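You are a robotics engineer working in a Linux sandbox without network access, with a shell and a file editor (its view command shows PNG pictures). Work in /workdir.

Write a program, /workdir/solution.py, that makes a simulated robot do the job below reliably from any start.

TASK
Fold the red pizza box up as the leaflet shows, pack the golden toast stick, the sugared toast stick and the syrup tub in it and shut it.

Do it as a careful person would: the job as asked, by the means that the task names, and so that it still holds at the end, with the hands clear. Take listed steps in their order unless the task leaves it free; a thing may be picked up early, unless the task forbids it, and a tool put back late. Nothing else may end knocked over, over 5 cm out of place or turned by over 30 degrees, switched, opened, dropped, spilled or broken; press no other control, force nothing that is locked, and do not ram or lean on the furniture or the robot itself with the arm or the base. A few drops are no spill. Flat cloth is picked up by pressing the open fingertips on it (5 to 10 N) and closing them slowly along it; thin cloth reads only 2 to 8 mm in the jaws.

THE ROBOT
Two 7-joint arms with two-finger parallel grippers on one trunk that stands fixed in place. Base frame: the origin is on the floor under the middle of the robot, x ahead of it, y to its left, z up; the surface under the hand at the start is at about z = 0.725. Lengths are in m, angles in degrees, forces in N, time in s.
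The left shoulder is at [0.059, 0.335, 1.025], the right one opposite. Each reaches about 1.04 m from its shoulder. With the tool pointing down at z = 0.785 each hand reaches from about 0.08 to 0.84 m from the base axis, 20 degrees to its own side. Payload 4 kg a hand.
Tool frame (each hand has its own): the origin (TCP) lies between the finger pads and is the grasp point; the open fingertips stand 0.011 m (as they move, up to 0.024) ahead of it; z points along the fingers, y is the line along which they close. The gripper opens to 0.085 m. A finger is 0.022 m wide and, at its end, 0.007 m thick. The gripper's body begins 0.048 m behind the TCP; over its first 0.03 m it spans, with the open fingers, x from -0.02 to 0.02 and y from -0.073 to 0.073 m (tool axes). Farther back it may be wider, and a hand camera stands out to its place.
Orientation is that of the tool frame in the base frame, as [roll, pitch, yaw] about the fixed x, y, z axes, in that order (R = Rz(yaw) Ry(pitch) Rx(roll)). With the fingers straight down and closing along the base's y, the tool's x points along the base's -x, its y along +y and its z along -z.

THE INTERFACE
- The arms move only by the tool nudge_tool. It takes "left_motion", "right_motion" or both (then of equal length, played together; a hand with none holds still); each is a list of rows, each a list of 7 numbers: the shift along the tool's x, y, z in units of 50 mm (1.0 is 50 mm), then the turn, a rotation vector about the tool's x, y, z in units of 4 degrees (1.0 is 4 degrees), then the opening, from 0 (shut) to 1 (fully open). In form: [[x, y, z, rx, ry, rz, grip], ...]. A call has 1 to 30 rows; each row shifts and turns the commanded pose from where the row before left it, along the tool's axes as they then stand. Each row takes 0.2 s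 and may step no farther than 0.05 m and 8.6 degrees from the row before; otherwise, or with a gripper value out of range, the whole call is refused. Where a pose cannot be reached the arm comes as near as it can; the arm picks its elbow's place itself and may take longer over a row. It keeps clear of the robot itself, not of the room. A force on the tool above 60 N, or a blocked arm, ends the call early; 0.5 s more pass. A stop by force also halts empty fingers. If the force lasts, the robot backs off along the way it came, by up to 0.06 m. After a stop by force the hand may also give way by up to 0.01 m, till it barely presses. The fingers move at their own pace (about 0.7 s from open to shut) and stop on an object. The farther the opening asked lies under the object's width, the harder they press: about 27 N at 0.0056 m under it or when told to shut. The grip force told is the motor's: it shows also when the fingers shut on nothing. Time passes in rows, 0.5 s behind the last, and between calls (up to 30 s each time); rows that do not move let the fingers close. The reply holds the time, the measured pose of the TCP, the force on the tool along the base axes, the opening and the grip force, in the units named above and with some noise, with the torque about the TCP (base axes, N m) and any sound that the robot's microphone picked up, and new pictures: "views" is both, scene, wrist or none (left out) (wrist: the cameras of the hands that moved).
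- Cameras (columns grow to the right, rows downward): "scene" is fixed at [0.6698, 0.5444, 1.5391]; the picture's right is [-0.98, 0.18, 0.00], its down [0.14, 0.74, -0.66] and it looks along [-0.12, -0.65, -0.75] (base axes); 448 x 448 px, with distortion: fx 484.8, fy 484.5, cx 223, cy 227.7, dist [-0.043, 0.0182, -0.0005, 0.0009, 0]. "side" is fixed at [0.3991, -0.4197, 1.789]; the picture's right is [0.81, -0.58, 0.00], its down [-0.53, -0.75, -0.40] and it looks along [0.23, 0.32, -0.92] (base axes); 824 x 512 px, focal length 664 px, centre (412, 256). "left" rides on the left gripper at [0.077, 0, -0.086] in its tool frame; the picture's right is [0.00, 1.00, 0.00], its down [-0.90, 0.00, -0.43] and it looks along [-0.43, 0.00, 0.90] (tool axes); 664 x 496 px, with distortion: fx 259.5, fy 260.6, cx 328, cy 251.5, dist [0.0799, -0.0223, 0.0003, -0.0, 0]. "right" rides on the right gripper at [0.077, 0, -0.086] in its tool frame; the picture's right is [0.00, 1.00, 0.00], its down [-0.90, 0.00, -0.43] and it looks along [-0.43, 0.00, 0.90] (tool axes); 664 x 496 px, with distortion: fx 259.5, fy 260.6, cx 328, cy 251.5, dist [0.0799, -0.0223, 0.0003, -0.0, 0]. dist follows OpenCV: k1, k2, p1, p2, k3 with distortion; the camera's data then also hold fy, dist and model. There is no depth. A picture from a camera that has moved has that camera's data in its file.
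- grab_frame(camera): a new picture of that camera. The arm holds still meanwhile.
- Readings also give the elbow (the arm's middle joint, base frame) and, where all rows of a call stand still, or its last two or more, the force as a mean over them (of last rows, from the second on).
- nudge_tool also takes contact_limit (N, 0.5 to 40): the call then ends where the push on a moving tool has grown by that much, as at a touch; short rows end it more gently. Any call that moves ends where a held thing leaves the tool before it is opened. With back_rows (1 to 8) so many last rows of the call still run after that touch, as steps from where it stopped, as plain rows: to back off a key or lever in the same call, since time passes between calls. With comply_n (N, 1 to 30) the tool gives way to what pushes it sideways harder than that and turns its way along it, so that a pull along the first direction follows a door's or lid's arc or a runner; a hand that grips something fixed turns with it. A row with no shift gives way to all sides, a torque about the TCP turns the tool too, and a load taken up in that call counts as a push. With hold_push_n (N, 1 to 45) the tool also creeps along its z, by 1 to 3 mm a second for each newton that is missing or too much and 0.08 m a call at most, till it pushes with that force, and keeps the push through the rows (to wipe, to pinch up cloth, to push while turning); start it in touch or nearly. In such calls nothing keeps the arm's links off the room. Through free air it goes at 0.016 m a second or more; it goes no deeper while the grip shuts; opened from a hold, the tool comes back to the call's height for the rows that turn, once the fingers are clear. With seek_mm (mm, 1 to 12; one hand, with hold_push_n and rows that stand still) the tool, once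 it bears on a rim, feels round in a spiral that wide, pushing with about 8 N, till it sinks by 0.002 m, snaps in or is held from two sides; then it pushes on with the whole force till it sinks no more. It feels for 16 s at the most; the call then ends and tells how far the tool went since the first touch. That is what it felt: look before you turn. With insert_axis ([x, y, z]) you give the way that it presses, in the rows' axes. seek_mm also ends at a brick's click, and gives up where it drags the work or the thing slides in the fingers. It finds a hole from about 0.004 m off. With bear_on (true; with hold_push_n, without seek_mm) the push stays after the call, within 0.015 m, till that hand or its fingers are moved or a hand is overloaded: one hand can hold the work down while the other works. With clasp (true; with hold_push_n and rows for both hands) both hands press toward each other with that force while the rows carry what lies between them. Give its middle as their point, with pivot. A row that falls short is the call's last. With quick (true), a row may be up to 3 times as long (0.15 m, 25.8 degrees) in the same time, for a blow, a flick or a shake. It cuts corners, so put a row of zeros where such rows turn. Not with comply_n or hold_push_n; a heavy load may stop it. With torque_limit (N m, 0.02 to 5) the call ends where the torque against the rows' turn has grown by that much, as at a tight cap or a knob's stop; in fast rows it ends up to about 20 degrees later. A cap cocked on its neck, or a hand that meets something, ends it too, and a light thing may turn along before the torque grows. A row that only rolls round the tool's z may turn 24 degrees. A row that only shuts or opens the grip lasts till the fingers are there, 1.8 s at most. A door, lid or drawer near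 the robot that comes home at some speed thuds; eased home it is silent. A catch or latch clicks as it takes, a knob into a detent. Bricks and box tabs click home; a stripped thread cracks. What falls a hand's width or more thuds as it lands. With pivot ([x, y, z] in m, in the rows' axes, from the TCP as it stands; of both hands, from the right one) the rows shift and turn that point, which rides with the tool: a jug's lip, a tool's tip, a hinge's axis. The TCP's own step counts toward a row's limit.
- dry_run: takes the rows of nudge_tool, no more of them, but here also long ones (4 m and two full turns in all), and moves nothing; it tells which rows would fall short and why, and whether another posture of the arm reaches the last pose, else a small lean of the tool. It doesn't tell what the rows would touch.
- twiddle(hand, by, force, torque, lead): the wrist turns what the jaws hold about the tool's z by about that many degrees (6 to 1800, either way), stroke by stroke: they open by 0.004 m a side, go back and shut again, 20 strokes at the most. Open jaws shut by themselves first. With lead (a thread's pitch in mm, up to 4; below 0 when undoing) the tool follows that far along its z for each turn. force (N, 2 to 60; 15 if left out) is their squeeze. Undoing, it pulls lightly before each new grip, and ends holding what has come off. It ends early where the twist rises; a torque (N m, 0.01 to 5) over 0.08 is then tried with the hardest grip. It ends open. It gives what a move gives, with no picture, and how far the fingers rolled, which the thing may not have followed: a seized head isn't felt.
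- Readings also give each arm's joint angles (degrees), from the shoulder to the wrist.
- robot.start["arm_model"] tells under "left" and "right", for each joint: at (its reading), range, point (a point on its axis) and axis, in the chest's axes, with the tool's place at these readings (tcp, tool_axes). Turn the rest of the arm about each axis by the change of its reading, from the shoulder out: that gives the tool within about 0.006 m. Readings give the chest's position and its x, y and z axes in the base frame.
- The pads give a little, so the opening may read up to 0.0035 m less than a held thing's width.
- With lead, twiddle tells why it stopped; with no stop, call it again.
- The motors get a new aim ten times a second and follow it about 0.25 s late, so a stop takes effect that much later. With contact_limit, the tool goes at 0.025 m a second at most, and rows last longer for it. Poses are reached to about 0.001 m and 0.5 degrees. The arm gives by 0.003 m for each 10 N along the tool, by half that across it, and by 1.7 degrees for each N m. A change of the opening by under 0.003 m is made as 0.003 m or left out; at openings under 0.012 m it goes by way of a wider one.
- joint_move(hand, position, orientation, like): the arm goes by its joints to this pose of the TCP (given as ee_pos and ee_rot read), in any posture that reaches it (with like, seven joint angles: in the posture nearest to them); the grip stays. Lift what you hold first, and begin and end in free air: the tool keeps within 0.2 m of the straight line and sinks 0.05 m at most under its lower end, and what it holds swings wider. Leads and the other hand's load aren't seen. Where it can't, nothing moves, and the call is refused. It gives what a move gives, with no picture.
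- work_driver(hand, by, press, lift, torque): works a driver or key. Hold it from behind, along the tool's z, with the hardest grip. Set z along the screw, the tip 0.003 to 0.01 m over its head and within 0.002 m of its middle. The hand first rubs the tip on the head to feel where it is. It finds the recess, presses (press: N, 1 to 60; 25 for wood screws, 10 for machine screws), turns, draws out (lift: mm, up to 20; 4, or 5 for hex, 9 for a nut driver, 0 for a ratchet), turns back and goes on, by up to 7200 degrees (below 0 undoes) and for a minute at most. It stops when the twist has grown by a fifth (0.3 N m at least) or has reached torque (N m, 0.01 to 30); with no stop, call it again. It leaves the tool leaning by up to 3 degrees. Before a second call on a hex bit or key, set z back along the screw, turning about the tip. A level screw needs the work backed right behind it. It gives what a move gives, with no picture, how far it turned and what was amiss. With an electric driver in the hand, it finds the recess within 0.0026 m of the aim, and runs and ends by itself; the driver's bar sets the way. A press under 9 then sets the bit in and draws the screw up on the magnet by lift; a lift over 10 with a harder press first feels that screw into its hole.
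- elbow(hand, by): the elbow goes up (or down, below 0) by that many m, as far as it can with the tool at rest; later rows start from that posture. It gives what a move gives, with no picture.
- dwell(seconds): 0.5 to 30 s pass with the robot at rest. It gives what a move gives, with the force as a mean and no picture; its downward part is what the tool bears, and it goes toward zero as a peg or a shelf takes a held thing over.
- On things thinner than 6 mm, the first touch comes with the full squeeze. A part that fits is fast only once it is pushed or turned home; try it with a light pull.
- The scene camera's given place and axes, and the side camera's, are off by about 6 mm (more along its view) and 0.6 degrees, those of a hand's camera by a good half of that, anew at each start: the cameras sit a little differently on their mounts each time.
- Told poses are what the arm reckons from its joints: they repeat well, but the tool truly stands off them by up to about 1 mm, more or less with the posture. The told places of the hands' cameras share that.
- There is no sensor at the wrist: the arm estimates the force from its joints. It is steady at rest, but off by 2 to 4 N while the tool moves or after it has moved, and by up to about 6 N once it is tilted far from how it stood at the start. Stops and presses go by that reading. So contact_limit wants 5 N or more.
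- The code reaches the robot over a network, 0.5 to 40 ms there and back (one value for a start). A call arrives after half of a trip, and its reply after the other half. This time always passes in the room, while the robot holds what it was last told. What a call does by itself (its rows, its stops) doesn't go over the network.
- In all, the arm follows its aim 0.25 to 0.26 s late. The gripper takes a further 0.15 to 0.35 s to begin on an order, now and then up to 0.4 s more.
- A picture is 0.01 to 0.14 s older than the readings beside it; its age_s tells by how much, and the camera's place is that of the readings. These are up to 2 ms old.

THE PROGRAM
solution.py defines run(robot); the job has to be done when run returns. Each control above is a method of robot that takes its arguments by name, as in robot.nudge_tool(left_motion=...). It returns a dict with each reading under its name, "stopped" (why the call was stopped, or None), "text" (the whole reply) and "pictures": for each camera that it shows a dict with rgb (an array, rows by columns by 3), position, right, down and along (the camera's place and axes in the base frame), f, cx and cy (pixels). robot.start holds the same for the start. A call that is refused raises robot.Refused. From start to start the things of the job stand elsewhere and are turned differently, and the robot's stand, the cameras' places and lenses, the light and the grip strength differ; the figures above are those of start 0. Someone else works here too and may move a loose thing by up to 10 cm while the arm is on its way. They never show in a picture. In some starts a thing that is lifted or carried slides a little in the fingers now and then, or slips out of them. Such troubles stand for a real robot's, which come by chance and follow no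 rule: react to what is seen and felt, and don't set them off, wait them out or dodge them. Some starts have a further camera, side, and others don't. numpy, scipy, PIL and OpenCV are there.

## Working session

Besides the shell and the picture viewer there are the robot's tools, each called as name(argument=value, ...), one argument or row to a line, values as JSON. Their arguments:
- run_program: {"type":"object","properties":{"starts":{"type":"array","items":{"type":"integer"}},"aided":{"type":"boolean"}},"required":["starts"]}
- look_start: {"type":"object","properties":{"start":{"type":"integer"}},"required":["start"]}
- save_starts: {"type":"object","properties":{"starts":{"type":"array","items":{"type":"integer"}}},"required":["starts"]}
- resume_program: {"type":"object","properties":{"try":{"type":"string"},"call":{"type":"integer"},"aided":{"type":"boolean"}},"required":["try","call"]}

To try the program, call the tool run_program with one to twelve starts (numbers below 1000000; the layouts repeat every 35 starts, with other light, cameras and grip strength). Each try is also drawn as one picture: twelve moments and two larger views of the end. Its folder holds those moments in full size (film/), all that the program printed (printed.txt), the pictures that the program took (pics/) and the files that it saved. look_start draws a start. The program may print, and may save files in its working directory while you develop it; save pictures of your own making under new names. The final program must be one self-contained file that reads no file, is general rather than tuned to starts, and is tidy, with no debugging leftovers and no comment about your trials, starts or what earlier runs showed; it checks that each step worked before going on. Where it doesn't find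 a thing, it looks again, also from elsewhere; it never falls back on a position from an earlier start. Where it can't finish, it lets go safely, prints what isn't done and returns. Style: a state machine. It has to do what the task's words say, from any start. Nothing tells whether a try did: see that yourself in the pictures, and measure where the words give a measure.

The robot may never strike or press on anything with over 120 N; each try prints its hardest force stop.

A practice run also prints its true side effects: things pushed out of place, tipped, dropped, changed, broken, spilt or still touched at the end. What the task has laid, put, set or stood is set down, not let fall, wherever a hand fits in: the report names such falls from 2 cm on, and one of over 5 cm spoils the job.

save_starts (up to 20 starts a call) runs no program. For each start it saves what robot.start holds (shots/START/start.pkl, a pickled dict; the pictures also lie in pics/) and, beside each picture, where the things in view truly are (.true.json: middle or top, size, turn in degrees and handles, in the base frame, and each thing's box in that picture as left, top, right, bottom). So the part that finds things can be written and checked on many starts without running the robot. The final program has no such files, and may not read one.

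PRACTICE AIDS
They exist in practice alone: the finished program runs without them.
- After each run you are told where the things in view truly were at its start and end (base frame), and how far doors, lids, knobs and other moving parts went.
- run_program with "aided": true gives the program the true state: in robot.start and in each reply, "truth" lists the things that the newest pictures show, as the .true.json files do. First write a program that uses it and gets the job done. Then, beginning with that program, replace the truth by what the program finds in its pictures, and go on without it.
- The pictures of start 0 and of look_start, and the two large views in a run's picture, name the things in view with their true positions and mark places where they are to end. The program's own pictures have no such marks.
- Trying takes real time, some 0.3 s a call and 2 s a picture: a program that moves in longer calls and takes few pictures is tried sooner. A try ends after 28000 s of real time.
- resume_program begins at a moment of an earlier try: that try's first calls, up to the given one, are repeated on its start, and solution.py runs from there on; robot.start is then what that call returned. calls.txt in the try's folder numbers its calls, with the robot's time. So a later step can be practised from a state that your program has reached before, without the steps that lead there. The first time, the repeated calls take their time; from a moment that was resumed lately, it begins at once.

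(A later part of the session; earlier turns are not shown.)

run_program(
  starts=[20,31,6,22,2,4],
  aided=true,
)

```text
start 20: the program ran to its end; ended at 738 s after 388 calls; force stops 0; side effects: none; picture: runs/049_start20/film.png
truly, at the start (base frame, m): red pizza box middle [0.58, -0.239, 0.726], turned 128.0 degrees; golden toast stick middle [0.562, 0.051, 0.743], turned -97.0 degrees; red pizza box inside top [0.578, -0.24, 0.728], turned 128.0 degrees; sugared toast stick middle [0.621, 0.04, 0.743], turned -106.0 degrees; syrup tub middle [0.685, 0.027, 0.747], turned -101.0 degrees; purple straw middle [0.67, 0.2, 0.8], turned 0.0 degrees; red pizza box back wall middle [0.495, -0.305, 0.726], turned to -0.0 degrees (shut 90.0, open 0.0); red pizza box left back ear middle [0.559, -0.385, 0.726], turned to 0.0 degrees (shut 90.0, open 0.0); red pizza box left side middle [0.643, -0.319, 0.726], turned to -0.0 degrees (shut 90.0, open 0.0); yellow straw middle [0.72, 0.2, 0.8], turned 0.0 degrees; serving slate middle [0.626, 0.039, 0.729], turned -101.0 degrees; red pizza box right back ear middle [0.433, -0.225, 0.726], turned to 0.0 degrees (shut 90.0, open 0.0); red pizza box lid middle [0.415, -0.368, 0.726], turned to 0.0 degrees (shut 90.0, open 0.0); red pizza box right side middle [0.516, -0.159, 0.726], turned to -0.0 degrees (shut 90.0, open 0.0); red pizza box left lid wing middle [0.469, -0.442, 0.726], turned to 0.0 degrees (shut 90.0, open 0.0); red pizza box front wall middle [0.664, -0.173, 0.726], turned to -0.0 degrees (shut 90.0, open 0.0)
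truly, at the end (base frame, m): red pizza box middle [0.51, -0.15, 0.726], turned 179.0 degrees; golden toast stick middle [0.559, -0.152, 0.738], turned -92.0 degrees; red pizza box inside top [0.51, -0.151, 0.728], turned 179.0 degrees; sugared toast stick middle [0.516, -0.149, 0.738], turned -91.0 degrees; syrup tub middle [0.471, -0.15, 0.742], turned -12.0 degrees; red pizza box lid middle [0.51, -0.155, 0.777], turned to 91.3 degrees (shut 90.0, open 0.0); red pizza box wall top middle [0.511, -0.071, 0.778], turned to 88.4 degrees (shut 90.0, open 0.0); red pizza box right lid wing middle [0.44, -0.151, 0.757], turned to 95.8 degrees (shut 90.0, open 0.0); red pizza box right side middle [0.433, -0.149, 0.752], turned to 89.3 degrees (shut 90.0, open 0.0); red pizza box right back ear middle [0.461, -0.228, 0.752], turned to 89.6 degrees (shut 90.0, open 0.0); red pizza box lid flap middle [0.511, -0.079, 0.755], turned to 88.8 degrees (shut 90.0, open 0.0); red pizza box back wall middle [0.509, -0.232, 0.752], turned to 89.4 degrees (shut 90.0, open 0.0); red pizza box right front ear middle [0.464, -0.071, 0.752], turned to 89.6 degrees (shut 90.0, open 0.0); red pizza box inner wall middle [0.511, -0.075, 0.752], turned to 90.8 degrees (shut 90.0, open 0.0); red pizza box front wall middle [0.511, -0.068, 0.752], turned to 89.4 degrees (shut 90.0, open 0.0); red pizza box left lid wing middle [0.582, -0.153, 0.757], turned to 90.8 degrees (shut 90.0, open 0.0)
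truly, parts that move: red pizza box back wall turns from 90 (shut) to 0 (open) degrees: -0 at the start, -1.2 to 90.6 on the way, 89.4 at the end; red pizza box left back ear turns from 90 (shut) to 0 (open) degrees: 0 at the start, -17.5 to 148.9 on the way, 89.6 at the end; red pizza box left side turns from 90 (shut) to 0 (open) degrees: -0 at the start, -0 to 142.6 on the way, 89.3 at the end; red pizza box right back ear turns from 90 (shut) to 0 (open) degrees: 0 at the start, -22.8 to 163.4 on the way, 89.6 at the end; red pizza box lid turns from 90 (shut) to 0 (open) degrees: 0 at the start, -0.8 to 91.3 on the way, 91.3 at the end; red pizza box right side turns from 90 (shut) to 0 (open) degrees: -0 at the start, -0 to 144.5 on the way, 89.3 at the end; red pizza box left lid wing turns from 90 (shut) to 0 (open) degrees: 0 at the start, 0 to 162.6 on the way, 90.8 at the end; red pizza box front wall turns from 90 (shut) to 0 (open) degrees: -0 at the start, -0 to 92.1 on the way, 89.4 at the end
DONE None

start 31: the program ran to its end; ended at 139 s after 82 calls; force stops 0; side effects: none; picture: runs/049_start31/film.png
truly, at the start (base frame, m): red pizza box middle [0.661, -0.166, 0.726], turned -175.0 degrees; golden toast stick middle [0.671, 0.149, 0.743], turned -79.0 degrees; red pizza box inside top [0.662, -0.168, 0.728], turned -175.0 degrees; sugared toast stick middle [0.73, 0.157, 0.743], turned -88.0 degrees; syrup tub middle [0.795, 0.165, 0.747], turned -83.0 degrees; purple straw middle [0.67, 0.3, 0.8], turned 0.0 degrees; yellow straw middle [0.72, 0.3, 0.8], turned 0.0 degrees; red pizza box right side middle [0.56, -0.175, 0.726], turned to -0.0 degrees (shut 90.0, open 0.0); red pizza box right back ear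 middle [0.569, -0.281, 0.726], turned to 0.0 degrees (shut 90.0, open 0.0); purple straw cap middle [0.655, 0.37, 0.735], turned -90.0 degrees; green straw middle [0.77, 0.3, 0.8], turned 0.0 degrees; straw holder middle [0.72, 0.3, 0.741], turned 0.0 degrees; red pizza box right front ear middle [0.551, -0.068, 0.726], turned to -0.0 degrees (shut 90.0, open 0.0); serving slate middle [0.735, 0.157, 0.729], turned -83.0 degrees; red pizza box right lid wing middle [0.588, -0.386, 0.726], turned to 0.0 degrees (shut 90.0, open 0.0); red pizza box back wall middle [0.67, -0.273, 0.726], turned to -0.0 degrees (shut 90.0, open 0.0)
truly, at the end (base frame, m): red pizza box middle [0.661, -0.166, 0.726], turned -175.0 degrees; golden toast stick middle [0.671, 0.149, 0.743], turned -79.0 degrees; red pizza box inside top [0.662, -0.168, 0.728], turned -175.0 degrees; sugared toast stick middle [0.73, 0.157, 0.743], turned -88.0 degrees; syrup tub middle [0.795, 0.165, 0.747], turned -83.0 degrees; red pizza box right side middle [0.56, -0.175, 0.726], turned to -0.0 degrees (shut 90.0, open 0.0); red pizza box right back ear middle [0.569, -0.281, 0.726], turned to 0.0 degrees (shut 90.0, open 0.0); purple straw middle [0.67, 0.3, 0.8], turned 0.0 degrees; red pizza box right front ear middle [0.551, -0.068, 0.726], turned to -0.0 degrees (shut 90.0, open 0.0); yellow straw middle [0.72, 0.3, 0.8], turned 0.0 degrees; red pizza box right lid wing middle [0.588, -0.386, 0.726], turned to 0.0 degrees (shut 90.0, open 0.0); red pizza box back wall middle [0.67, -0.273, 0.726], turned to -0.0 degrees (shut 90.0, open 0.0); purple straw cap middle [0.655, 0.37, 0.735], turned -90.0 degrees; red pizza box front wall middle [0.653, -0.059, 0.726], turned to -0.0 degrees (shut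 90.0, open 0.0); straw holder middle [0.72, 0.3, 0.741], turned 0.0 degrees; green straw middle [0.77, 0.3, 0.8], turned 0.0 degrees
truly, parts that move: red pizza box right side turns from 90 (shut) to 0 (open) degrees: -0 at the start, -0 to -0 on the way, -0 at the end; red pizza box right back ear turns from 90 (shut) to 0 (open) degrees: 0 at the start, 0 to 0 on the way, 0 at the end; red pizza box right front ear turns from 90 (shut) to 0 (open) degrees: -0 at the start, -0 to -0 on the way, -0 at the end; red pizza box right lid wing turns from 90 (shut) to 0 (open) degrees: 0 at the start, 0 to 0 on the way, 0 at the end; red pizza box back wall turns from 90 (shut) to 0 (open) degrees: -0 at the start, -0 to -0 on the way, -0 at the end; red pizza box front wall turns from 90 (shut) to 0 (open) degrees: -0 at the start, -0 to -0 on the way, -0 at the end; red pizza box lid turns from 90 (shut) to 0 (open) degrees: 0 at the start, 0 to 0 on the way, 0 at the end; red pizza box left back ear turns from 90 (shut) to 0 (open) degrees: 0 at the start, 0 to 0 on the way, 0 at the end
['folding the box', 'packing the golden toast stick', 'packing the sugared toast stick', 'packing the syrup tub', 'shutting the box']

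start 6: the program ran to its end; ended at 124 s after 78 calls; force stops 0; side effects: none; picture: runs/049_start6/film.png
truly, at the start (base frame, m): red pizza box middle [0.552, -0.169, 0.726], turned 74.0 degrees; golden toast stick middle [0.611, 0.033, 0.743], turned -60.0 degrees; red pizza box inside top [0.55, -0.168, 0.728], turned 74.0 degrees; sugared toast stick middle [0.665, 0.06, 0.743], turned -69.0 degrees; syrup tub middle [0.723, 0.089, 0.747], turned -64.0 degrees; purple straw middle [0.62, 0.3, 0.8], turned 0.0 degrees; red pizza box left side middle [0.523, -0.267, 0.726], turned to -0.0 degrees (shut 90.0, open 0.0); red pizza box left back ear middle [0.421, -0.237, 0.726], turned to 0.0 degrees (shut 90.0, open 0.0); yellow straw middle [0.67, 0.3, 0.8], turned 0.0 degrees; red pizza box back wall middle [0.448, -0.139, 0.726], turned to -0.0 degrees (shut 90.0, open 0.0); serving slate middle [0.669, 0.062, 0.729], turned -64.0 degrees; red pizza box left front ear middle [0.627, -0.296, 0.726], turned to -0.0 degrees (shut 90.0, open 0.0); green straw middle [0.72, 0.3, 0.8], turned 0.0 degrees; red pizza box right back ear middle [0.477, -0.041, 0.726], turned to 0.0 degrees (shut 90.0, open 0.0); red pizza box front wall middle [0.655, -0.198, 0.726], turned to -0.0 degrees (shut 90.0, open 0.0); red pizza box left lid wing middle [0.322, -0.198, 0.726], turned to 0.0 degrees (shut 90.0, open 0.0)
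truly, at the end (base frame, m): red pizza box middle [0.552, -0.169, 0.726], turned 74.0 degrees; golden toast stick middle [0.611, 0.033, 0.743], turned -60.0 degrees; red pizza box inside top [0.55, -0.168, 0.728], turned 74.0 degrees; sugared toast stick middle [0.665, 0.06, 0.743], turned -69.0 degrees; syrup tub middle [0.723, 0.089, 0.747], turned -64.0 degrees; purple straw middle [0.62, 0.3, 0.8], turned 0.0 degrees; red pizza box left back ear middle [0.421, -0.237, 0.726], turned to 0.0 degrees (shut 90.0, open 0.0); red pizza box left side middle [0.523, -0.267, 0.726], turned to -0.0 degrees (shut 90.0, open 0.0); red pizza box back wall middle [0.448, -0.139, 0.726], turned to -0.0 degrees (shut 90.0, open 0.0); red pizza box left lid wing middle [0.322, -0.198, 0.726], turned to 0.0 degrees (shut 90.0, open 0.0); yellow straw middle [0.67, 0.3, 0.8], turned 0.0 degrees; red pizza box lid middle [0.35, -0.111, 0.726], turned to -0.0 degrees (shut 90.0, open 0.0); red pizza box left front ear middle [0.627, -0.296, 0.726], turned to -0.0 degrees (shut 90.0, open 0.0); red pizza box right back ear middle [0.477, -0.041, 0.726], turned to 0.0 degrees (shut 90.0, open 0.0); purple straw cap middle [0.605, 0.37, 0.735], turned -90.0 degrees; green straw middle [0.72, 0.3, 0.8], turned 0.0 degrees
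truly, parts that move: red pizza box left side turns from 90 (shut) to 0 (open) degrees: -0 at the start, -0 to -0 on the way, -0 at the end; red pizza box left back ear turns from 90 (shut) to 0 (open) degrees: 0 at the start, 0 to 0 on the way, 0 at the end; red pizza box back wall turns from 90 (shut) to 0 (open) degrees: -0 at the start, -0 to -0 on the way, -0 at the end; red pizza box left front ear turns from 90 (shut) to 0 (open) degrees: -0 at the start, -0 to -0 on the way, -0 at the end; red pizza box right back ear turns from 90 (shut) to 0 (open) degrees: 0 at the start, 0 to 0 on the way, 0 at the end; red pizza box front wall turns from 90 (shut) to 0 (open) degrees: -0 at the start, -0 to -0 on the way, -0 at the end; red pizza box left lid wing turns from 90 (shut) to 0 (open) degrees: 0 at the start, 0 to 0 on the way, 0 at the end; red pizza box lid turns from 90 (shut) to 0 (open) degrees: -0 at the start, -0 to -0 on the way, -0 at the end
['folding the box', 'packing the golden toast stick', 'packing the sugared toast stick', 'packing the syrup tub', 'shutting the box']

start 22: the program ran to its end; ended at 798 s after 416 calls; force stops 0; side effects: none; picture: runs/049_start22/film.png
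truly, at the start (base frame, m): red pizza box middle [0.661, -0.177, 0.726], turned 158.0 degrees; golden toast stick middle [0.487, 0.059, 0.743], turned 40.0 degrees; red pizza box inside top [0.661, -0.178, 0.728], turned 158.0 degrees; sugared toast stick middle [0.451, 0.107, 0.743], turned 31.0 degrees; syrup tub middle [0.413, 0.159, 0.747], turned 36.0 degrees; serving slate middle [0.448, 0.111, 0.729], turned 36.0 degrees; purple straw middle [0.62, 0.35, 0.8], turned 0.0 degrees; yellow straw middle [0.67, 0.35, 0.8], turned 0.0 degrees; green straw middle [0.72, 0.35, 0.8], turned 0.0 degrees; red pizza box right back ear middle [0.527, -0.238, 0.726], turned to 0.0 degrees (shut 90.0, open 0.0); red pizza box right lid wing middle [0.497, -0.34, 0.726], turned to 0.0 degrees (shut 90.0, open 0.0); straw holder middle [0.67, 0.35, 0.741], turned 0.0 degrees; red pizza box right front ear middle [0.607, -0.039, 0.726], turned to -0.0 degrees (shut 90.0, open 0.0); red pizza box back wall middle [0.621, -0.276, 0.726], turned to -0.0 degrees (shut 90.0, open 0.0); red pizza box lid middle [0.583, -0.371, 0.726], turned to 0.0 degrees (shut 90.0, open 0.0); purple straw cap middle [0.605, 0.42, 0.735], turned -90.0 degrees
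truly, at the end (base frame, m): red pizza box middle [0.517, -0.162, 0.726], turned 180.0 degrees; golden toast stick middle [0.543, -0.164, 0.738], turned 90.0 degrees; red pizza box inside top [0.517, -0.164, 0.728], turned 180.0 degrees; sugared toast stick middle [0.451, 0.107, 0.743], turned 31.0 degrees; syrup tub middle [0.413, 0.159, 0.747], turned 36.0 degrees; red pizza box right lid wing middle [0.447, -0.339, 0.819], turned to 98.0 degrees (shut 90.0, open 0.0); red pizza box lid flap middle [0.516, -0.41, 0.866], turned to 54.9 degrees (shut 90.0, open 0.0); red pizza box lid middle [0.516, -0.348, 0.801], turned to -0.9 degrees (shut 90.0, open 0.0); red pizza box right back ear middle [0.468, -0.24, 0.752], turned to 91.4 degrees (shut 90.0, open 0.0); red pizza box left lid wing middle [0.588, -0.339, 0.819], turned to 89.6 degrees (shut 90.0, open 0.0); red pizza box right side middle [0.44, -0.162, 0.752], turned to 89.1 degrees (shut 90.0, open 0.0); red pizza box back wall middle [0.516, -0.265, 0.742], turned to 36.2 degrees (shut 90.0, open 0.0); red pizza box left back ear middle [0.564, -0.242, 0.752], turned to 86.9 degrees (shut 90.0, open 0.0); red pizza box wall top middle [0.517, -0.084, 0.778], turned to 88.0 degrees (shut 90.0, open 0.0); purple straw middle [0.62, 0.35, 0.8], turned 0.0 degrees; red pizza box right front ear middle [0.469, -0.084, 0.752], turned to 89.6 degrees (shut 90.0, open 0.0)
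truly, parts that move: red pizza box right back ear turns from 90 (shut) to 0 (open) degrees: 0 at the start, -25.8 to 159 on the way, 91.4 at the end; red pizza box right lid wing turns from 90 (shut) to 0 (open) degrees: 0 at the start, 0 to 167.3 on the way, 98 at the end; red pizza box right front ear turns from 90 (shut) to 0 (open) degrees: -0 at the start, -25.8 to 151.6 on the way, 89.6 at the end; red pizza box back wall turns from 90 (shut) to 0 (open) degrees: -0 at the start, -1 to 90.9 on the way, 36.2 at the end; red pizza box lid turns from 90 (shut) to 0 (open) degrees: 0 at the start, -5.4 to 0.1 on the way, -0.9 at the end; red pizza box right side turns from 90 (shut) to 0 (open) degrees: -0 at the start, -0 to 145.5 on the way, 89.1 at the end; red pizza box left back ear turns from 90 (shut) to 0 (open) degrees: 0 at the start, -13.5 to 151.6 on the way, 86.9 at the end; red pizza box left side turns from 90 (shut) to 0 (open) degrees: -0 at the start, -0 to 141.1 on the way, 89.7 at the end
['packing the sugared toast stick', 'packing the syrup tub', 'shutting the box']

start 2: the program ran to its end; ended at 96 s after 66 calls; force stops 0; side effects: none; picture: runs/049_start2/film.png
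truly, at the start (base frame, m): red pizza box middle [0.667, -0.121, 0.726], turned 147.0 degrees; golden toast stick middle [0.572, 0.108, 0.743], turned -68.0 degrees; red pizza box inside top [0.666, -0.123, 0.728], turned 147.0 degrees; sugared toast stick middle [0.629, 0.127, 0.743], turned -77.0 degrees; syrup tub middle [0.691, 0.147, 0.747], turned -72.0 degrees; purple straw middle [0.62, 0.3, 0.8], turned 0.0 degrees; yellow straw middle [0.67, 0.3, 0.8], turned 0.0 degrees; red pizza box right back ear middle [0.523, -0.156, 0.726], turned to 0.0 degrees (shut 90.0, open 0.0); red pizza box back wall middle [0.609, -0.212, 0.726], turned to -0.0 degrees (shut 90.0, open 0.0); red pizza box right lid wing middle [0.474, -0.251, 0.726], turned to 0.0 degrees (shut 90.0, open 0.0); red pizza box right side middle [0.581, -0.066, 0.726], turned to -0.0 degrees (shut 90.0, open 0.0); green straw middle [0.72, 0.3, 0.8], turned 0.0 degrees; red pizza box lid middle [0.553, -0.297, 0.726], turned to 0.0 degrees (shut 90.0, open 0.0); purple straw cap middle [0.605, 0.37, 0.735], turned -90.0 degrees; straw holder middle [0.67, 0.3, 0.741], turned 0.0 degrees; serving slate middle [0.634, 0.128, 0.729], turned -72.0 degrees
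truly, at the end (base frame, m): red pizza box middle [0.667, -0.121, 0.726], turned 147.0 degrees; golden toast stick middle [0.572, 0.108, 0.743], turned -68.0 degrees; red pizza box inside top [0.666, -0.123, 0.728], turned 147.0 degrees; sugared toast stick middle [0.629, 0.127, 0.743], turned -77.0 degrees; syrup tub middle [0.691, 0.147, 0.747], turned -72.0 degrees; purple straw middle [0.62, 0.3, 0.8], turned 0.0 degrees; red pizza box right lid wing middle [0.474, -0.251, 0.726], turned to 0.0 degrees (shut 90.0, open 0.0); red pizza box right back ear middle [0.523, -0.156, 0.726], turned to 0.0 degrees (shut 90.0, open 0.0); red pizza box lid middle [0.553, -0.297, 0.726], turned to 0.0 degrees (shut 90.0, open 0.0); yellow straw middle [0.67, 0.3, 0.8], turned 0.0 degrees; red pizza box lid flap middle [0.501, -0.379, 0.726], turned to 0.0 degrees (shut 90.0, open 0.0); red pizza box back wall middle [0.609, -0.212, 0.726], turned to -0.0 degrees (shut 90.0, open 0.0); purple straw cap middle [0.605, 0.37, 0.735], turned -90.0 degrees; green straw middle [0.72, 0.3, 0.8], turned 0.0 degrees; serving slate middle [0.634, 0.128, 0.729], turned -72.0 degrees; red pizza box right side middle [0.581, -0.066, 0.726], turned to -0.0 degrees (shut 90.0, open 0.0)
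truly, parts that move: red pizza box right back ear turns from 90 (shut) to 0 (open) degrees: 0 at the start, 0 to 0 on the way, 0 at the end; red pizza box back wall turns from 90 (shut) to 0 (open) degrees: -0 at the start, -0 to -0 on the way, -0 at the end; red pizza box right lid wing turns from 90 (shut) to 0 (open) degrees: 0 at the start, 0 to 0 on the way, 0 at the end; red pizza box right side turns from 90 (shut) to 0 (open) degrees: -0 at the start, -0 to -0 on the way, -0 at the end; red pizza box lid turns from 90 (shut) to 0 (open) degrees: 0 at the start, 0 to 0 on the way, 0 at the end; red pizza box lid flap turns from 90 (shut) to 0 (open) degrees: 0 at the start, 0 to 0 on the way, 0 at the end; red pizza box left back ear turns from 90 (shut) to 0 (open) degrees: 0 at the start, 0 to 0 on the way, 0 at the end; red pizza box left side turns from 90 (shut) to 0 (open) degrees: -0 at the start, -0 to -0 on the way, -0 at the end
['folding the box', 'packing the golden toast stick', 'packing the sugared toast stick', 'packing the syrup tub', 'shutting the box']

start 4: the program ran to its end; ended at 723 s after 375 calls; force stops 0; side effects: none; picture: runs/049_start4/film.png
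truly, at the start (base frame, m): red pizza box middle [0.51, -0.131, 0.726], turned -143.0 degrees; golden toast stick middle [0.532, 0.176, 0.743], turned -100.0 degrees; red pizza box inside top [0.511, -0.133, 0.728], turned -143.0 degrees; sugared toast stick middle [0.59, 0.162, 0.743], turned -109.0 degrees; syrup tub middle [0.653, 0.147, 0.747], turned -104.0 degrees; purple straw middle [0.57, 0.3, 0.8], turned 0.0 degrees; yellow straw middle [0.62, 0.3, 0.8], turned 0.0 degrees; green straw middle [0.67, 0.3, 0.8], turned 0.0 degrees; straw holder middle [0.62, 0.3, 0.741], turned 0.0 degrees; serving slate middle [0.595, 0.161, 0.729], turned -104.0 degrees; red pizza box back wall middle [0.575, -0.217, 0.726], turned to -0.0 degrees (shut 90.0, open 0.0); red pizza box right side middle [0.429, -0.193, 0.726], turned to -0.0 degrees (shut 90.0, open 0.0); purple straw cap middle [0.555, 0.37, 0.735], turned -90.0 degrees; red pizza box left side middle [0.592, -0.07, 0.726], turned to -0.0 degrees (shut 90.0, open 0.0); red pizza box right back ear middle [0.493, -0.278, 0.726], turned to 0.0 degrees (shut 90.0, open 0.0); red pizza box front wall middle [0.446, -0.046, 0.726], turned to -0.0 degrees (shut 90.0, open 0.0)
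truly, at the end (base frame, m): red pizza box middle [0.511, -0.064, 0.726], turned 179.0 degrees; golden toast stick middle [0.556, -0.067, 0.738], turned -93.0 degrees; red pizza box inside top [0.511, -0.066, 0.728], turned 179.0 degrees; sugared toast stick middle [0.512, -0.063, 0.738], turned -91.0 degrees; syrup tub middle [0.472, -0.066, 0.742], turned -12.0 degrees; red pizza box lid middle [0.511, -0.07, 0.778], turned to 91.6 degrees (shut 90.0, open 0.0); purple straw middle [0.57, 0.3, 0.8], turned 0.0 degrees; red pizza box right lid wing middle [0.442, -0.066, 0.758], turned to 97.4 degrees (shut 90.0, open 0.0); red pizza box wall top middle [0.513, 0.014, 0.778], turned to 89.1 degrees (shut 90.0, open 0.0); red pizza box right side middle [0.434, -0.063, 0.752], turned to 89.2 degrees (shut 90.0, open 0.0); red pizza box right back ear middle [0.462, -0.142, 0.752], turned to 89.5 degrees (shut 90.0, open 0.0); red pizza box lid flap middle [0.512, 0.007, 0.757], turned to 88.3 degrees (shut 90.0, open 0.0); red pizza box right front ear middle [0.465, 0.015, 0.752], turned to 89.6 degrees (shut 90.0, open 0.0); red pizza box back wall middle [0.51, -0.146, 0.752], turned to 88.4 degrees (shut 90.0, open 0.0); red pizza box inner wall middle [0.512, 0.011, 0.752], turned to 90.1 degrees (shut 90.0, open 0.0); red pizza box front wall middle [0.513, 0.018, 0.752], turned to 89.4 degrees (shut 90.0, open 0.0)
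truly, parts that move: red pizza box back wall turns from 90 (shut) to 0 (open) degrees: -0 at the start, -2.1 to 90.5 on the way, 88.4 at the end; red pizza box right side turns from 90 (shut) to 0 (open) degrees: -0 at the start, -0 to 144.5 on the way, 89.2 at the end; red pizza box left side turns from 90 (shut) to 0 (open) degrees: -0 at the start, -0 to 142 on the way, 89.4 at the end; red pizza box right back ear turns from 90 (shut) to 0 (open) degrees: 0 at the start, -22.9 to 159.7 on the way, 89.5 at the end; red pizza box front wall turns from 90 (shut) to 0 (open) degrees: -0 at the start, -0 to 90.6 on the way, 89.4 at the end; red pizza box right front ear turns from 90 (shut) to 0 (open) degrees: -0 at the start, -22.9 to 154.5 on the way, 89.6 at the end; red pizza box right lid wing turns from 90 (shut) to 0 (open) degrees: 0 at the start, 0 to 166.4 on the way, 97.4 at the end; red pizza box left back ear turns from 90 (shut) to 0 (open) degrees: 0 at the start, -15.9 to 148.7 on the way, 89.5 at the end
DONE None
```

```bash
cd /workdir; for s in 31 6 2; do W=170 dev/b 049_start$s/ 2>/dev/null| head -0; echo; sed 's/  */ /g' runs/049_start$s/log.txt | grep -v "^ \[" | cut -c1-150 | head -24; done; dev/s 049_start20 049_start22 049_start4
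```

```text
== survey @ 0 t=0 
== calibrate @ 9 t=20 
 SEE 13 right BAD (139, 122) at 661 -168 184.8 err 0.3 -1.9 -0.2 0.8s
 SEE 13 right BAD (138, 119) at 660 -159 184.9 err -0.7 7.1 -0.1 0.8s
 SEE 17 right ok (240, 44) at 665 -169 185.2 err 4.0 -2.9 0.2 0.7s
 SEE 21 right BAD (165, 147) at 666 -168 185.1 err 4.8 -1.8 0.1 0.8s
 SEE 21 right BAD (168, 144) at 666 -159 184.9 err 4.8 7.4 -0.1 0.7s
SNAG calibrate: the box is not to be made out
== calibrate @ 26 t=48 
 SEE 30 right BAD (139, 131) at 661 -168 184.8 err 0.4 -2.0 -0.2 0.8s
 SEE 30 right BAD (139, 131) at 661 -168 184.8 err 0.4 -2.0 -0.2 0.8s
 SEE 34 right ok (247, 44) at 662 -169 184.6 err 0.9 -3.5 -0.4 0.9s
 SEE 38 right BAD (164, 146) at 666 -167 185.1 err 4.8 -1.5 0.1 0.7s
 SEE 38 right BAD (165, 145) at 666 -168 185.1 err 4.8 -1.6 0.1 0.8s
SNAG calibrate: the box is not to be made out
== calibrate @ 43 t=76 
 SEE 47 right BAD (139, 128) at 662 -168 184.8 err 0.5 -1.8 -0.2 0.8s
 SEE 47 right BAD (139, 127) at 662 -168 184.8 err 0.5 -1.8 -0.2 0.8s
 SEE 51 right ok (248, 41) at 665 -169 185.2 err 3.8 -3.0 0.2 0.8s
 SEE 55 right BAD (161, 148) at 666 -169 185.1 err 4.6 -3.3 0.1 0.8s
 SEE 55 right BAD (168, 143) at 665 -158 185.0 err 4.5 7.5 -0.0 0.7s
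SNAG calibrate: the box is not to be made out
== calibrate @ 60 t=104 
 SEE 64 right BAD (137, 130) at 661 -168 184.8 err 0.4 -1.8 -0.2 0.8s

== survey @ 0 t=0 
== calibrate @ 9 t=19 
 SEE 13 right ok (155, 37) at 560 -167 75.5 err 7.6 1.9 1.5 0.6s
 SEE 17 right BAD (140, 79) at 563 -167 74.1 err 10.9 2.5 0.1 0.5s
 SEE 17 right BAD (141, 78) at 563 -167 74.1 err 11.0 2.5 0.1 0.5s
SNAG calibrate: the box is not to be made out
== calibrate @ 22 t=37 
 SEE 26 right BAD (158, 76) at 560 -166 74.1 err 7.6 2.5 0.1 0.6s
 SEE 26 right BAD (158, 76) at 560 -166 74.1 err 7.6 2.6 0.1 0.5s
 SEE 30 right ok (249, 38) at 555 -171 74.2 err 2.8 -1.7 0.2 0.6s
 SEE 34 right BAD (141, 66) at 563 -167 74.0 err 11.1 2.2 0.0 0.6s
 SEE 34 right BAD (141, 66) at 563 -167 74.0 err 11.1 2.2 0.0 0.5s
SNAG calibrate: the box is not to be made out
== calibrate @ 39 t=63 
 SEE 43 right BAD (158, 76) at 560 -166 74.1 err 7.6 2.6 0.1 0.6s
 SEE 43 right BAD (158, 76) at 560 -166 74.1 err 7.6 2.6 0.1 0.5s
 SEE 47 right ok (249, 38) at 555 -171 74.2 err 2.7 -1.7 0.2 0.8s
 SEE 51 right BAD (143, 83) at 563 -167 74.1 err 10.8 2.3 0.1 0.8s
 SEE 51 right BAD (143, 83) at 563 -167 74.0 err 10.9 2.3 0.0 0.8s
SNAG calibrate: the box is not to be made out
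== calibrate @ 56 t=89 
 SEE 60 right BAD (156, 76) at 559 -166 74.1 err 7.3 2.6 0.1 0.7s
 SEE 60 right BAD (156, 76) at 559 -166 74.1 err 7.3 2.5 0.1 0.7s
 SEE 64 right ok (250, 38) at 555 -171 74.2 err 2.8 -1.8 0.2 0.7s

== survey @ 0 t=0 
== calibrate @ 9 t=19 
 SEE 13 right ok (197, 20) at 672 -117 146.9 err 4.8 4.0 -0.1 0.3s
 SEE 17 right BAD (169, 87) at 670 -116 147.6 err 2.7 5.1 0.6 0.5s
 SEE 17 right BAD (168, 87) at 670 -116 147.6 err 2.7 5.2 0.6 0.5s
SNAG calibrate: the box is not to be made out
== calibrate @ 22 t=37 
 SEE 26 right ok (210, 11) at 671 -118 146.8 err 4.0 2.7 -0.2 0.3s
 SEE 30 right BAD (162, 107) at 670 -115 147.6 err 3.3 5.8 0.6 0.6s
 SEE 30 right BAD (162, 107) at 670 -115 147.6 err 3.3 5.8 0.6 0.5s
SNAG calibrate: the box is not to be made out
== calibrate @ 35 t=54 
 SEE 39 right ok (203, 18) at 672 -117 146.8 err 4.9 3.9 -0.2 0.3s
 SEE 43 right BAD (177, 79) at 670 -116 147.6 err 3.1 5.0 0.6 0.5s
 SEE 43 right BAD (176, 80) at 670 -116 147.6 err 3.2 5.0 0.6 0.6s
SNAG calibrate: the box is not to be made out
== calibrate @ 48 t=71 
 SEE 52 right ok (199, 22) at 672 -117 146.8 err 5.4 4.2 -0.2 0.3s
 SEE 56 right BAD (161, 96) at 670 -115 147.6 err 3.1 5.5 0.6 0.8s
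 SEE 56 right BAD (160, 97) at 670 -116 147.6 err 3.0 5.5 0.6 0.7s
SNAG calibrate: the box is not to be made out
== calibrate @ 61 t=89 
TROUBLE setting up the cameras failed 4 times
['folding the box', 'packing the golden toast stick', 'packing the sugared toast stick', 'packing the syrup tub', 'shutting the box']
--- 049_start20
 surve@0 calib@9 sides@32 sides@56 sides@92 ears@97 ears@113 ears@132 front@136 front@158 front@162 tray@181 lid@186 lid@220 lid@245
     [256] 511s press<pin l [-42 194 4] e[-2 2 8] F[ 3 -1 12] w0/22 ELBOW 1.1169 [ 41 78 -20 33 -4 48 -40] || 509 -152 180 IW=90 LF=55 LS=89 RS=89 LW=95 LFE=90 LBE=85 RBE=94
     [257] 512s press<pin l [-43 195 3] e[-2 3 19] F[ 6 -5 22] w0/22 ELBOW 1.1169 [ 41 78 -20 34 -4 48 -39] || 510 -153 180 IW=90 LF=55 LS=89 RS=89 LW=95 LFE=90 LBE=85 RBE=94
     [264] 521s pry<crease l [-44 193 4] e[-5 3 19] F[ 4 -2 20] w0/22 ELBOW 1.1171 [ 41 78 -20 34 -4 47 -40] | r [138 205 23] e[0 0 0] F[-0 -1 2] w0/14 || 511 -154 180 IW=90 LF=55 LS=89 RS=89 LW=95 RW=16 LFE=90 LBE=
 lid@271 back@276 back@291 pack@296 pack@315 pack@335
     SNAG pack: stopped in row 3 (left hand): the held thing left the tool
 pack@350 pack@369 shut@369 shut@384
     SEE 388 right ok (224, 0) at 511 -152 179.2 err 1.0 -1.8 0.2 BW=93(89) L=86(91) LF=69(89) 2.6s
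     DONE None
--- 049_start22
 surve@0 calib@9 sides@34 sides@58 sides@94 ears@99 ears@115 ears@134 front@138 front@160 front@164
     SEE 168 left ok (206, 70) at 513 -256 181.8 err -3.9 1.2 -0.2 0.8s
 tray@183 lid@188 lid@222 lid@247
     [258] 516s press<pin l [-41 193 4] e[-1 1 9] F[ 3 -3 9] w0/31 ELBOW 1.1151 [ 41 78 -18 32 -6 50 -39] || 510 -153 180 IW=91 LF=55 LS=90 RS=89 LW=95 LFE=90 LBE=87 RBE=91
     [259] 517s press<pin l [-43 195 4] e[-3 3 20] F[ 5 -7 19] w0/31 ELBOW 1.1129 [ 41 78 -19 32 -6 49 -38] || 511 -155 180 IW=91 LF=55 LS=90 RS=89 LW=95 LFE=90 LBE=87 RBE=91
     !! 265 ['stopped in row 10 (left hand): the arm was blocked
     SNAG crease_lid: stopped in row 10 (left hand): the arm was blocked
 lid@270
     [280] 558s press<pin l [-42 194 4] e[-2 2 9] F[ 1 -2 8] w0/31 ELBOW 1.1027 [ 39 80 -28 31 6 48 -42] || 516 -156 180 IW=91 LF=55 LS=90 RS=89 LW=95 RW=14 LFE=90 LBE=87 RBE=91
     [281] 558s press<pin l [-44 196 4] e[-4 3 21] F[ 4 -5 19] w0/31 ELBOW 1.102 [ 39 80 -28 31 5 48 -42] || 517 -158 180 IW=91 LF=55 LS=90 RS=89 LW=95 RW=14 LFE=90 LBE=87 RBE=91
     [285] 563s pry<crease l [-42 193 4] e[-13 3 27] F[-6 -1 20] w0/31 ELBOW 1.1101 [ 39 79 -28 34 6 44 -42] | r [127 205 -0] e[ 9 -0 1] F[17 -1 11] w0/34 || 517 -158 180 IW=91 LF=55 LS=90 RS=89 LW=95 RW=14 LFE=90 L
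     [286] 563s pry<crease l [-42 193 4] e[-13 3 31] F[-4 -5 25] w0/31 ELBOW 1.11 [ 39 79 -28 35 5 44 -42] | r [127 205 -0] e[ 9 -0 -0] F[16 -1 5] w0/34 || 517 -158 180 IW=91 LF=55 LS=90 RS=89 LW=95 RW=14 LFE=90 LBE
     [288] 567s pry<crease l [-42 193 4] e[-4 3 21] F[ 4 -6 20] w0/31 ELBOW 1.102 [ 39 80 -28 31 5 48 -42] | r [139 205 24] e[ 1 -0 0] F[-1 0 2] w0/36 || 517 -159 180 IW=91 LF=55 LS=90 RS=89 LW=95 RW=28 LFE=90 LBE=8
 lid@295 back@300 back@315 pack@320 pack@339
     FOOD 346 sugared toast stick (14, 14) False c=0.15 floor 8.0
     SNAG pack: the sugared toast stick is not where it was
 pack@351
     FOOD 358 sugared toast stick (14, 14) False c=0.15 floor 8.0
     SNAG pack: the sugared toast stick is not where it was
 pack@363
     FOOD 370 sugared toast stick (14, 14) False c=0.14 floor 8.0
     SNAG pack: the sugared toast stick is not where it was
 pack@375
     FOOD 382 sugared toast stick (14, 14) False c=0.14 floor 8.0
     SNAG pack: the sugared toast stick is not where it was
 pack@387
     FOOD 394 sugared toast stick (14, 14) False c=0.15 floor 8.0
     SNAG pack: the sugared toast stick is not where it was
 pack@399
     FOOD 406 sugared toast stick (14, 14) False c=0.16 floor 8.0
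     SNAG pack: the sugared toast stick is not where it was
 pack@411
     TROUBLE packing the sugared toast stick failed 6 times
--- 049_start4
 surve@0 calib@9 sides@33 sides@57 sides@93 ears@98 ears@113 ears@132 front@136 front@159 front@163
     SEE 167 left ok (212, 17) at 517 -139 182.8 err 1.7 5.4 -0.2 0.4s
 tray@182 lid@187 lid@222 lid@247 lid@273 back@278 back@293 pack@298 pack@317 pack@337 pack@356 shut@356 shut@371
     DONE None
```

```bash
cd /workdir; export OMP_NUM_THREADS=1; cat dev/show.py; python3 dev/show.py 049_start31:13 049_start6:17 049_start2:17 049_start22:346; grep -h "== fold_sides" runs/04[79]*/log.txt | grep left | cut -c1-200;  W=220 dev/l 049_start20 "== pack @ 335" | head -22;  W=250 dev/l 049_start22 "== crease_lid @ 247" | head -14
```

```text
exec(open('/workdir/dev/off.py').read())
ims=[]
for a in sys.argv[1:]:
    if ':' in a: run,a=a.split(':')
    v,c,t,T=load(run,int(a)); t.fit([v],reaches=(4,3,2)); print(a,t.agreement(v)); im=draw(t,v); cv2.putText(im,a,(10,40),0,1.3,(255,255,255),3); ims.append(im)
tile(ims,2 if len(ims)<5 else 3,900 if len(ims)<5 else 640)
13 (np.int64(122), np.int64(131))
17 (np.int64(102), np.int64(82))
17 (np.int64(246), np.int64(2))
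346 (np.int64(62), np.int64(0))
== fold_sides @ 32 t=53 {'left': [-0.3, -0.9, 3.8, -0.3, 0.3, 0.0], 'right': [1.1, -0.5, 0.3, -0.2, 0.1, 0.1], 'scene': [0.0, 0.0, 0.0, 0.0, 0.0, 0.0]}
== fold_sides @ 33 t=59 {'left': [5.8, 2.6, -8.1, 0.1, -0.2, -0.3], 'right': [0.5, 0.2, 4.5, 0.2, -0.2, 0.2], 'scene': [0.0, 0.0, 0.0, 0.0, 0.0, 0.0]}
== fold_sides @ 34 t=58 {'left': [-4.0, -2.3, 1.1, -0.2, 0.3, 0.1], 'right': [0.9, -0.0, -3.8, -0.1, -0.2, -0.1], 'scene': [0.0, 0.0, 0.0, 0.0, 0.0, 0.0]}
== fold_sides @ 44 t=72 {'left': [-2.6, 1.4, -3.7, 0.2, 0.1, -0.1], 'right': [0.1, -0.2, -3.0, 0.3, -0.1, 0.1], 'scene': [0.0, 0.0, 0.0, 0.0, 0.0, 0.0]}
== fold_sides @ 32 t=54 {'left': [-0.3, -0.8, 3.7, -0.3, 0.3, 0.0], 'right': [1.0, -0.3, 0.3, -0.2, 0.1, 0.1], 'scene': [0.0, 0.0, 0.0, 0.0, 0.0, 0.0]}
== fold_sides @ 34 t=57 {'left': [1.4, -3.2, 3.3, 0.2, -0.2, 0.0], 'right': [2.6, 2.9, 1.4, 0.1, -0.0, -0.1], 'scene': [0.0, 0.0, 0.0, 0.0, 0.0, 0.0]}
== fold_sides @ 33 t=54 {'left': [3.0, -1.7, -1.0, -0.2, -0.1, 0.2], 'right': [0.7, 0.4, -1.4, -0.2, 0.4, -0.1], 'scene': [0.0, 0.0, 0.0, 0.0, 0.0, 0.0]}
--- /workdir/runs/049_start20
== pack @ 335 t=644 
 FOOD 339 syrup tub [100 60] True c=0.83 floor 8.0 [684.7 26. ] err -0.3 -1.0 -89.0 z 22
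 [340] 650s pick<pack l [-171 -185 73] e[0 0 -0] F[1 0 2] w60/0 || 511 -155 179 FW=89 WT=89 IW=90 LF=55 LS=89 LFE=90
 FOOD 342 syrup tub (14, 14) True c=0.92 floor 8.0 [684.8 25.6] err -0.2 -1.4 -89.0 z 22
 [343] 652s pick<pack l [-171 -184 10] e[1 0 -1] F[0 0 2] w60/0 || 511 -155 179 FW=89 WT=89 IW=90 LF=55 LS=89 LFE=90
 [344] 654s pick<pack l [-171 -184 11] e[0 0 0] F[1 0 1] w45/18 || 511 -155 179 FW=89 WT=89 IW=90 LF=55 LS=89 LFE=90
 !! 345 ['stopped in row 3 (left hand): the held thing left the tool
 [345] 656s carry<lay l [-172 -183 48] e[0 0 0] F[0 1 2] w41/0 || 511 -155 179 FW=89 WT=89 IW=90 LF=55 LS=89 LFE=90
SNAG pack: stopped in row 3 (left hand): the held thing left the tool
 [346] 657s release<let_go l [-171 -183 47] e[0 0 -0] F[0 1 2] w41/0 | r [176 267 260] e[0 0 0] F[0 0 1] w0/20 || 511 -155 179 FW=89 WT=89 IW=90 LF=55 LS=89 LFE=90
 [347] 658s withdraw<let_go l [-170 -244 200] e[1 0 -0] F[2 -1 0] w41/0 | r [175 327 360] e[0 1 0] F[-1 0 2] w0/21 || 511 -155 179 WT=89 LF=55 LFE=90
== pack @ 350 t=665 
 FOOD 354 syrup tub (30, 30) True c=0.88 floor 8.0 [685. 25.6] err 0.0 -1.4 -79.0 z 22
 [355] 671s pick<pack l [-172 -183 75] e[0 1 2] F[1 0 4] w60/0 || 511 -155 179 FW=89 WT=89 IW=90 LF=55 LS=89 LFE=90
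 FOOD 357 syrup tub (14, 14) True c=0.93 floor 8.0 [684.6 24.9] err -0.4 -2.1 -79.0 z 22
 [358] 674s pick<pack l [-171 -183 11] e[1 0 -0] F[1 0 2] w60/0 || 511 -155 179 FW=89 WT=89 IW=90 LF=55 LS=89 LFE=90
 [359] 675s pick<pack l [-171 -183 11] e[1 0 0] F[1 0 1] w45/17 || 511 -155 179 FW=89 WT=89 IW=90 LF=55 LS=89 LFE=90
 [360] 676s carry<lay l [-171 -183 49] e[1 0 1] F[1 -1 0] w45/18 || 511 -155 179 FW=89 WT=89 IW=90 LF=55 LS=89 LFE=90
 [361] 681s carry<lay l [38 0 71] e[1 0 -1] F[1 -1 -0] w45/18 || 511 -155 179 FW=89 WT=89 IW=90 BW=37 LS=89 RS=89 RW=96 LFE=90 RFE=90 LBE=85 RBE=94
 SEE 363 left ok (137, 6) at 510 -155 179.2 err -0.5 0.2 0.2 0.3s
 [364] 684s carry<lay l [37 1 10] e[0 1 4] F[2 -1 7] w45/18 || 511 -155 179 FW=89 WT=89 IW=90 BW=37 LS=89 RS=89 RW=96 LFE=90 RFE=90 LBE=85 RBE=94
--- /workdir/runs/049_start22
== crease_lid @ 247 t=492 
 SEE 252 right ok (230, 4) at 510 -150 179.7 err 1.0 1.7 -0.3 LF=52(55) LW=94(95) RW=-1(0) 2.4s
 SEE 257 right ok (181, 1) at 511 -151 179.5 err 2.3 1.0 -0.5 0.3s
 [258] 516s press<pin l [-41 193 4] e[-1 1 9] F[3 -3 9] w0/31 ELBOW 1.1151 [41 78 -18 32 -6 50 -39] || 510 -153 180 IW=91 LF=55 LS=90 RS=89 LW=95 LFE=90 LBE=87 RBE=91
 [259] 517s press<pin l [-43 195 4] e[-3 3 20] F[5 -7 19] w0/31 ELBOW 1.1129 [41 78 -19 32 -6 49 -38] || 511 -155 180 IW=91 LF=55 LS=90 RS=89 LW=95 LFE=90 LBE=87 RBE=91
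 SEE 261 right ok (189, 3) at 514 -154 179.6 err 2.5 1.0 -0.4 0.3s
 [262] 520s pry<crease r [133 205 0] e[0 0 2] F[1 1 7] w0/35 || 511 -155 180 IW=91 LF=55 LS=90 RS=89 LW=95 LFE=90 LBE=87 RBE=91
 [263] 521s pry<crease l [-41 192 4] e[-13 3 26] F[-5 -2 20] w0/32 | r [128 204 0] e[10 -1 1] F[19 0 9] w0/34 || 511 -155 180 IW=91 LF=55 LS=90 RS=89 LW=95 LFE=90 LBE=87 RBE=91
 [264] 522s pry<crease l [-41 192 3] e[-13 3 30] F[-3 -5 25] w0/31 | r [127 205 0] e[10 0 -0] F[18 0 6] w0/34 || 512 -155 180 IW=91 LF=55 LS=90 RS=89 LW=95 LFE=90 LBE=87 RBE=91
 !! 265 ['stopped in row 10 (left hand): the arm was blocked
 [265] 525s pry<crease r [115 206 26] e[0 0 0] F[1 0 2] w0/35 || 515 -156 180 IW=91 LF=55 LS=90 RS=89 LW=95 RW=14 LFE=90 LBE=87 RBE=91
SNAG crease_lid: stopped in row 10 (left hand): the arm was blocked
 [266] 526s release<let_go l [-46 193 5] e[0 0 -0] F[-1 -1 2] w0/32 | r [115 206 27] e[0 0 0] F[1 1 2] w0/35 || 515 -156 180 IW=91 LF=55 LS=90 RS=89 LW=95 RW=14 LFE=90 LBE=87 RBE=91
```

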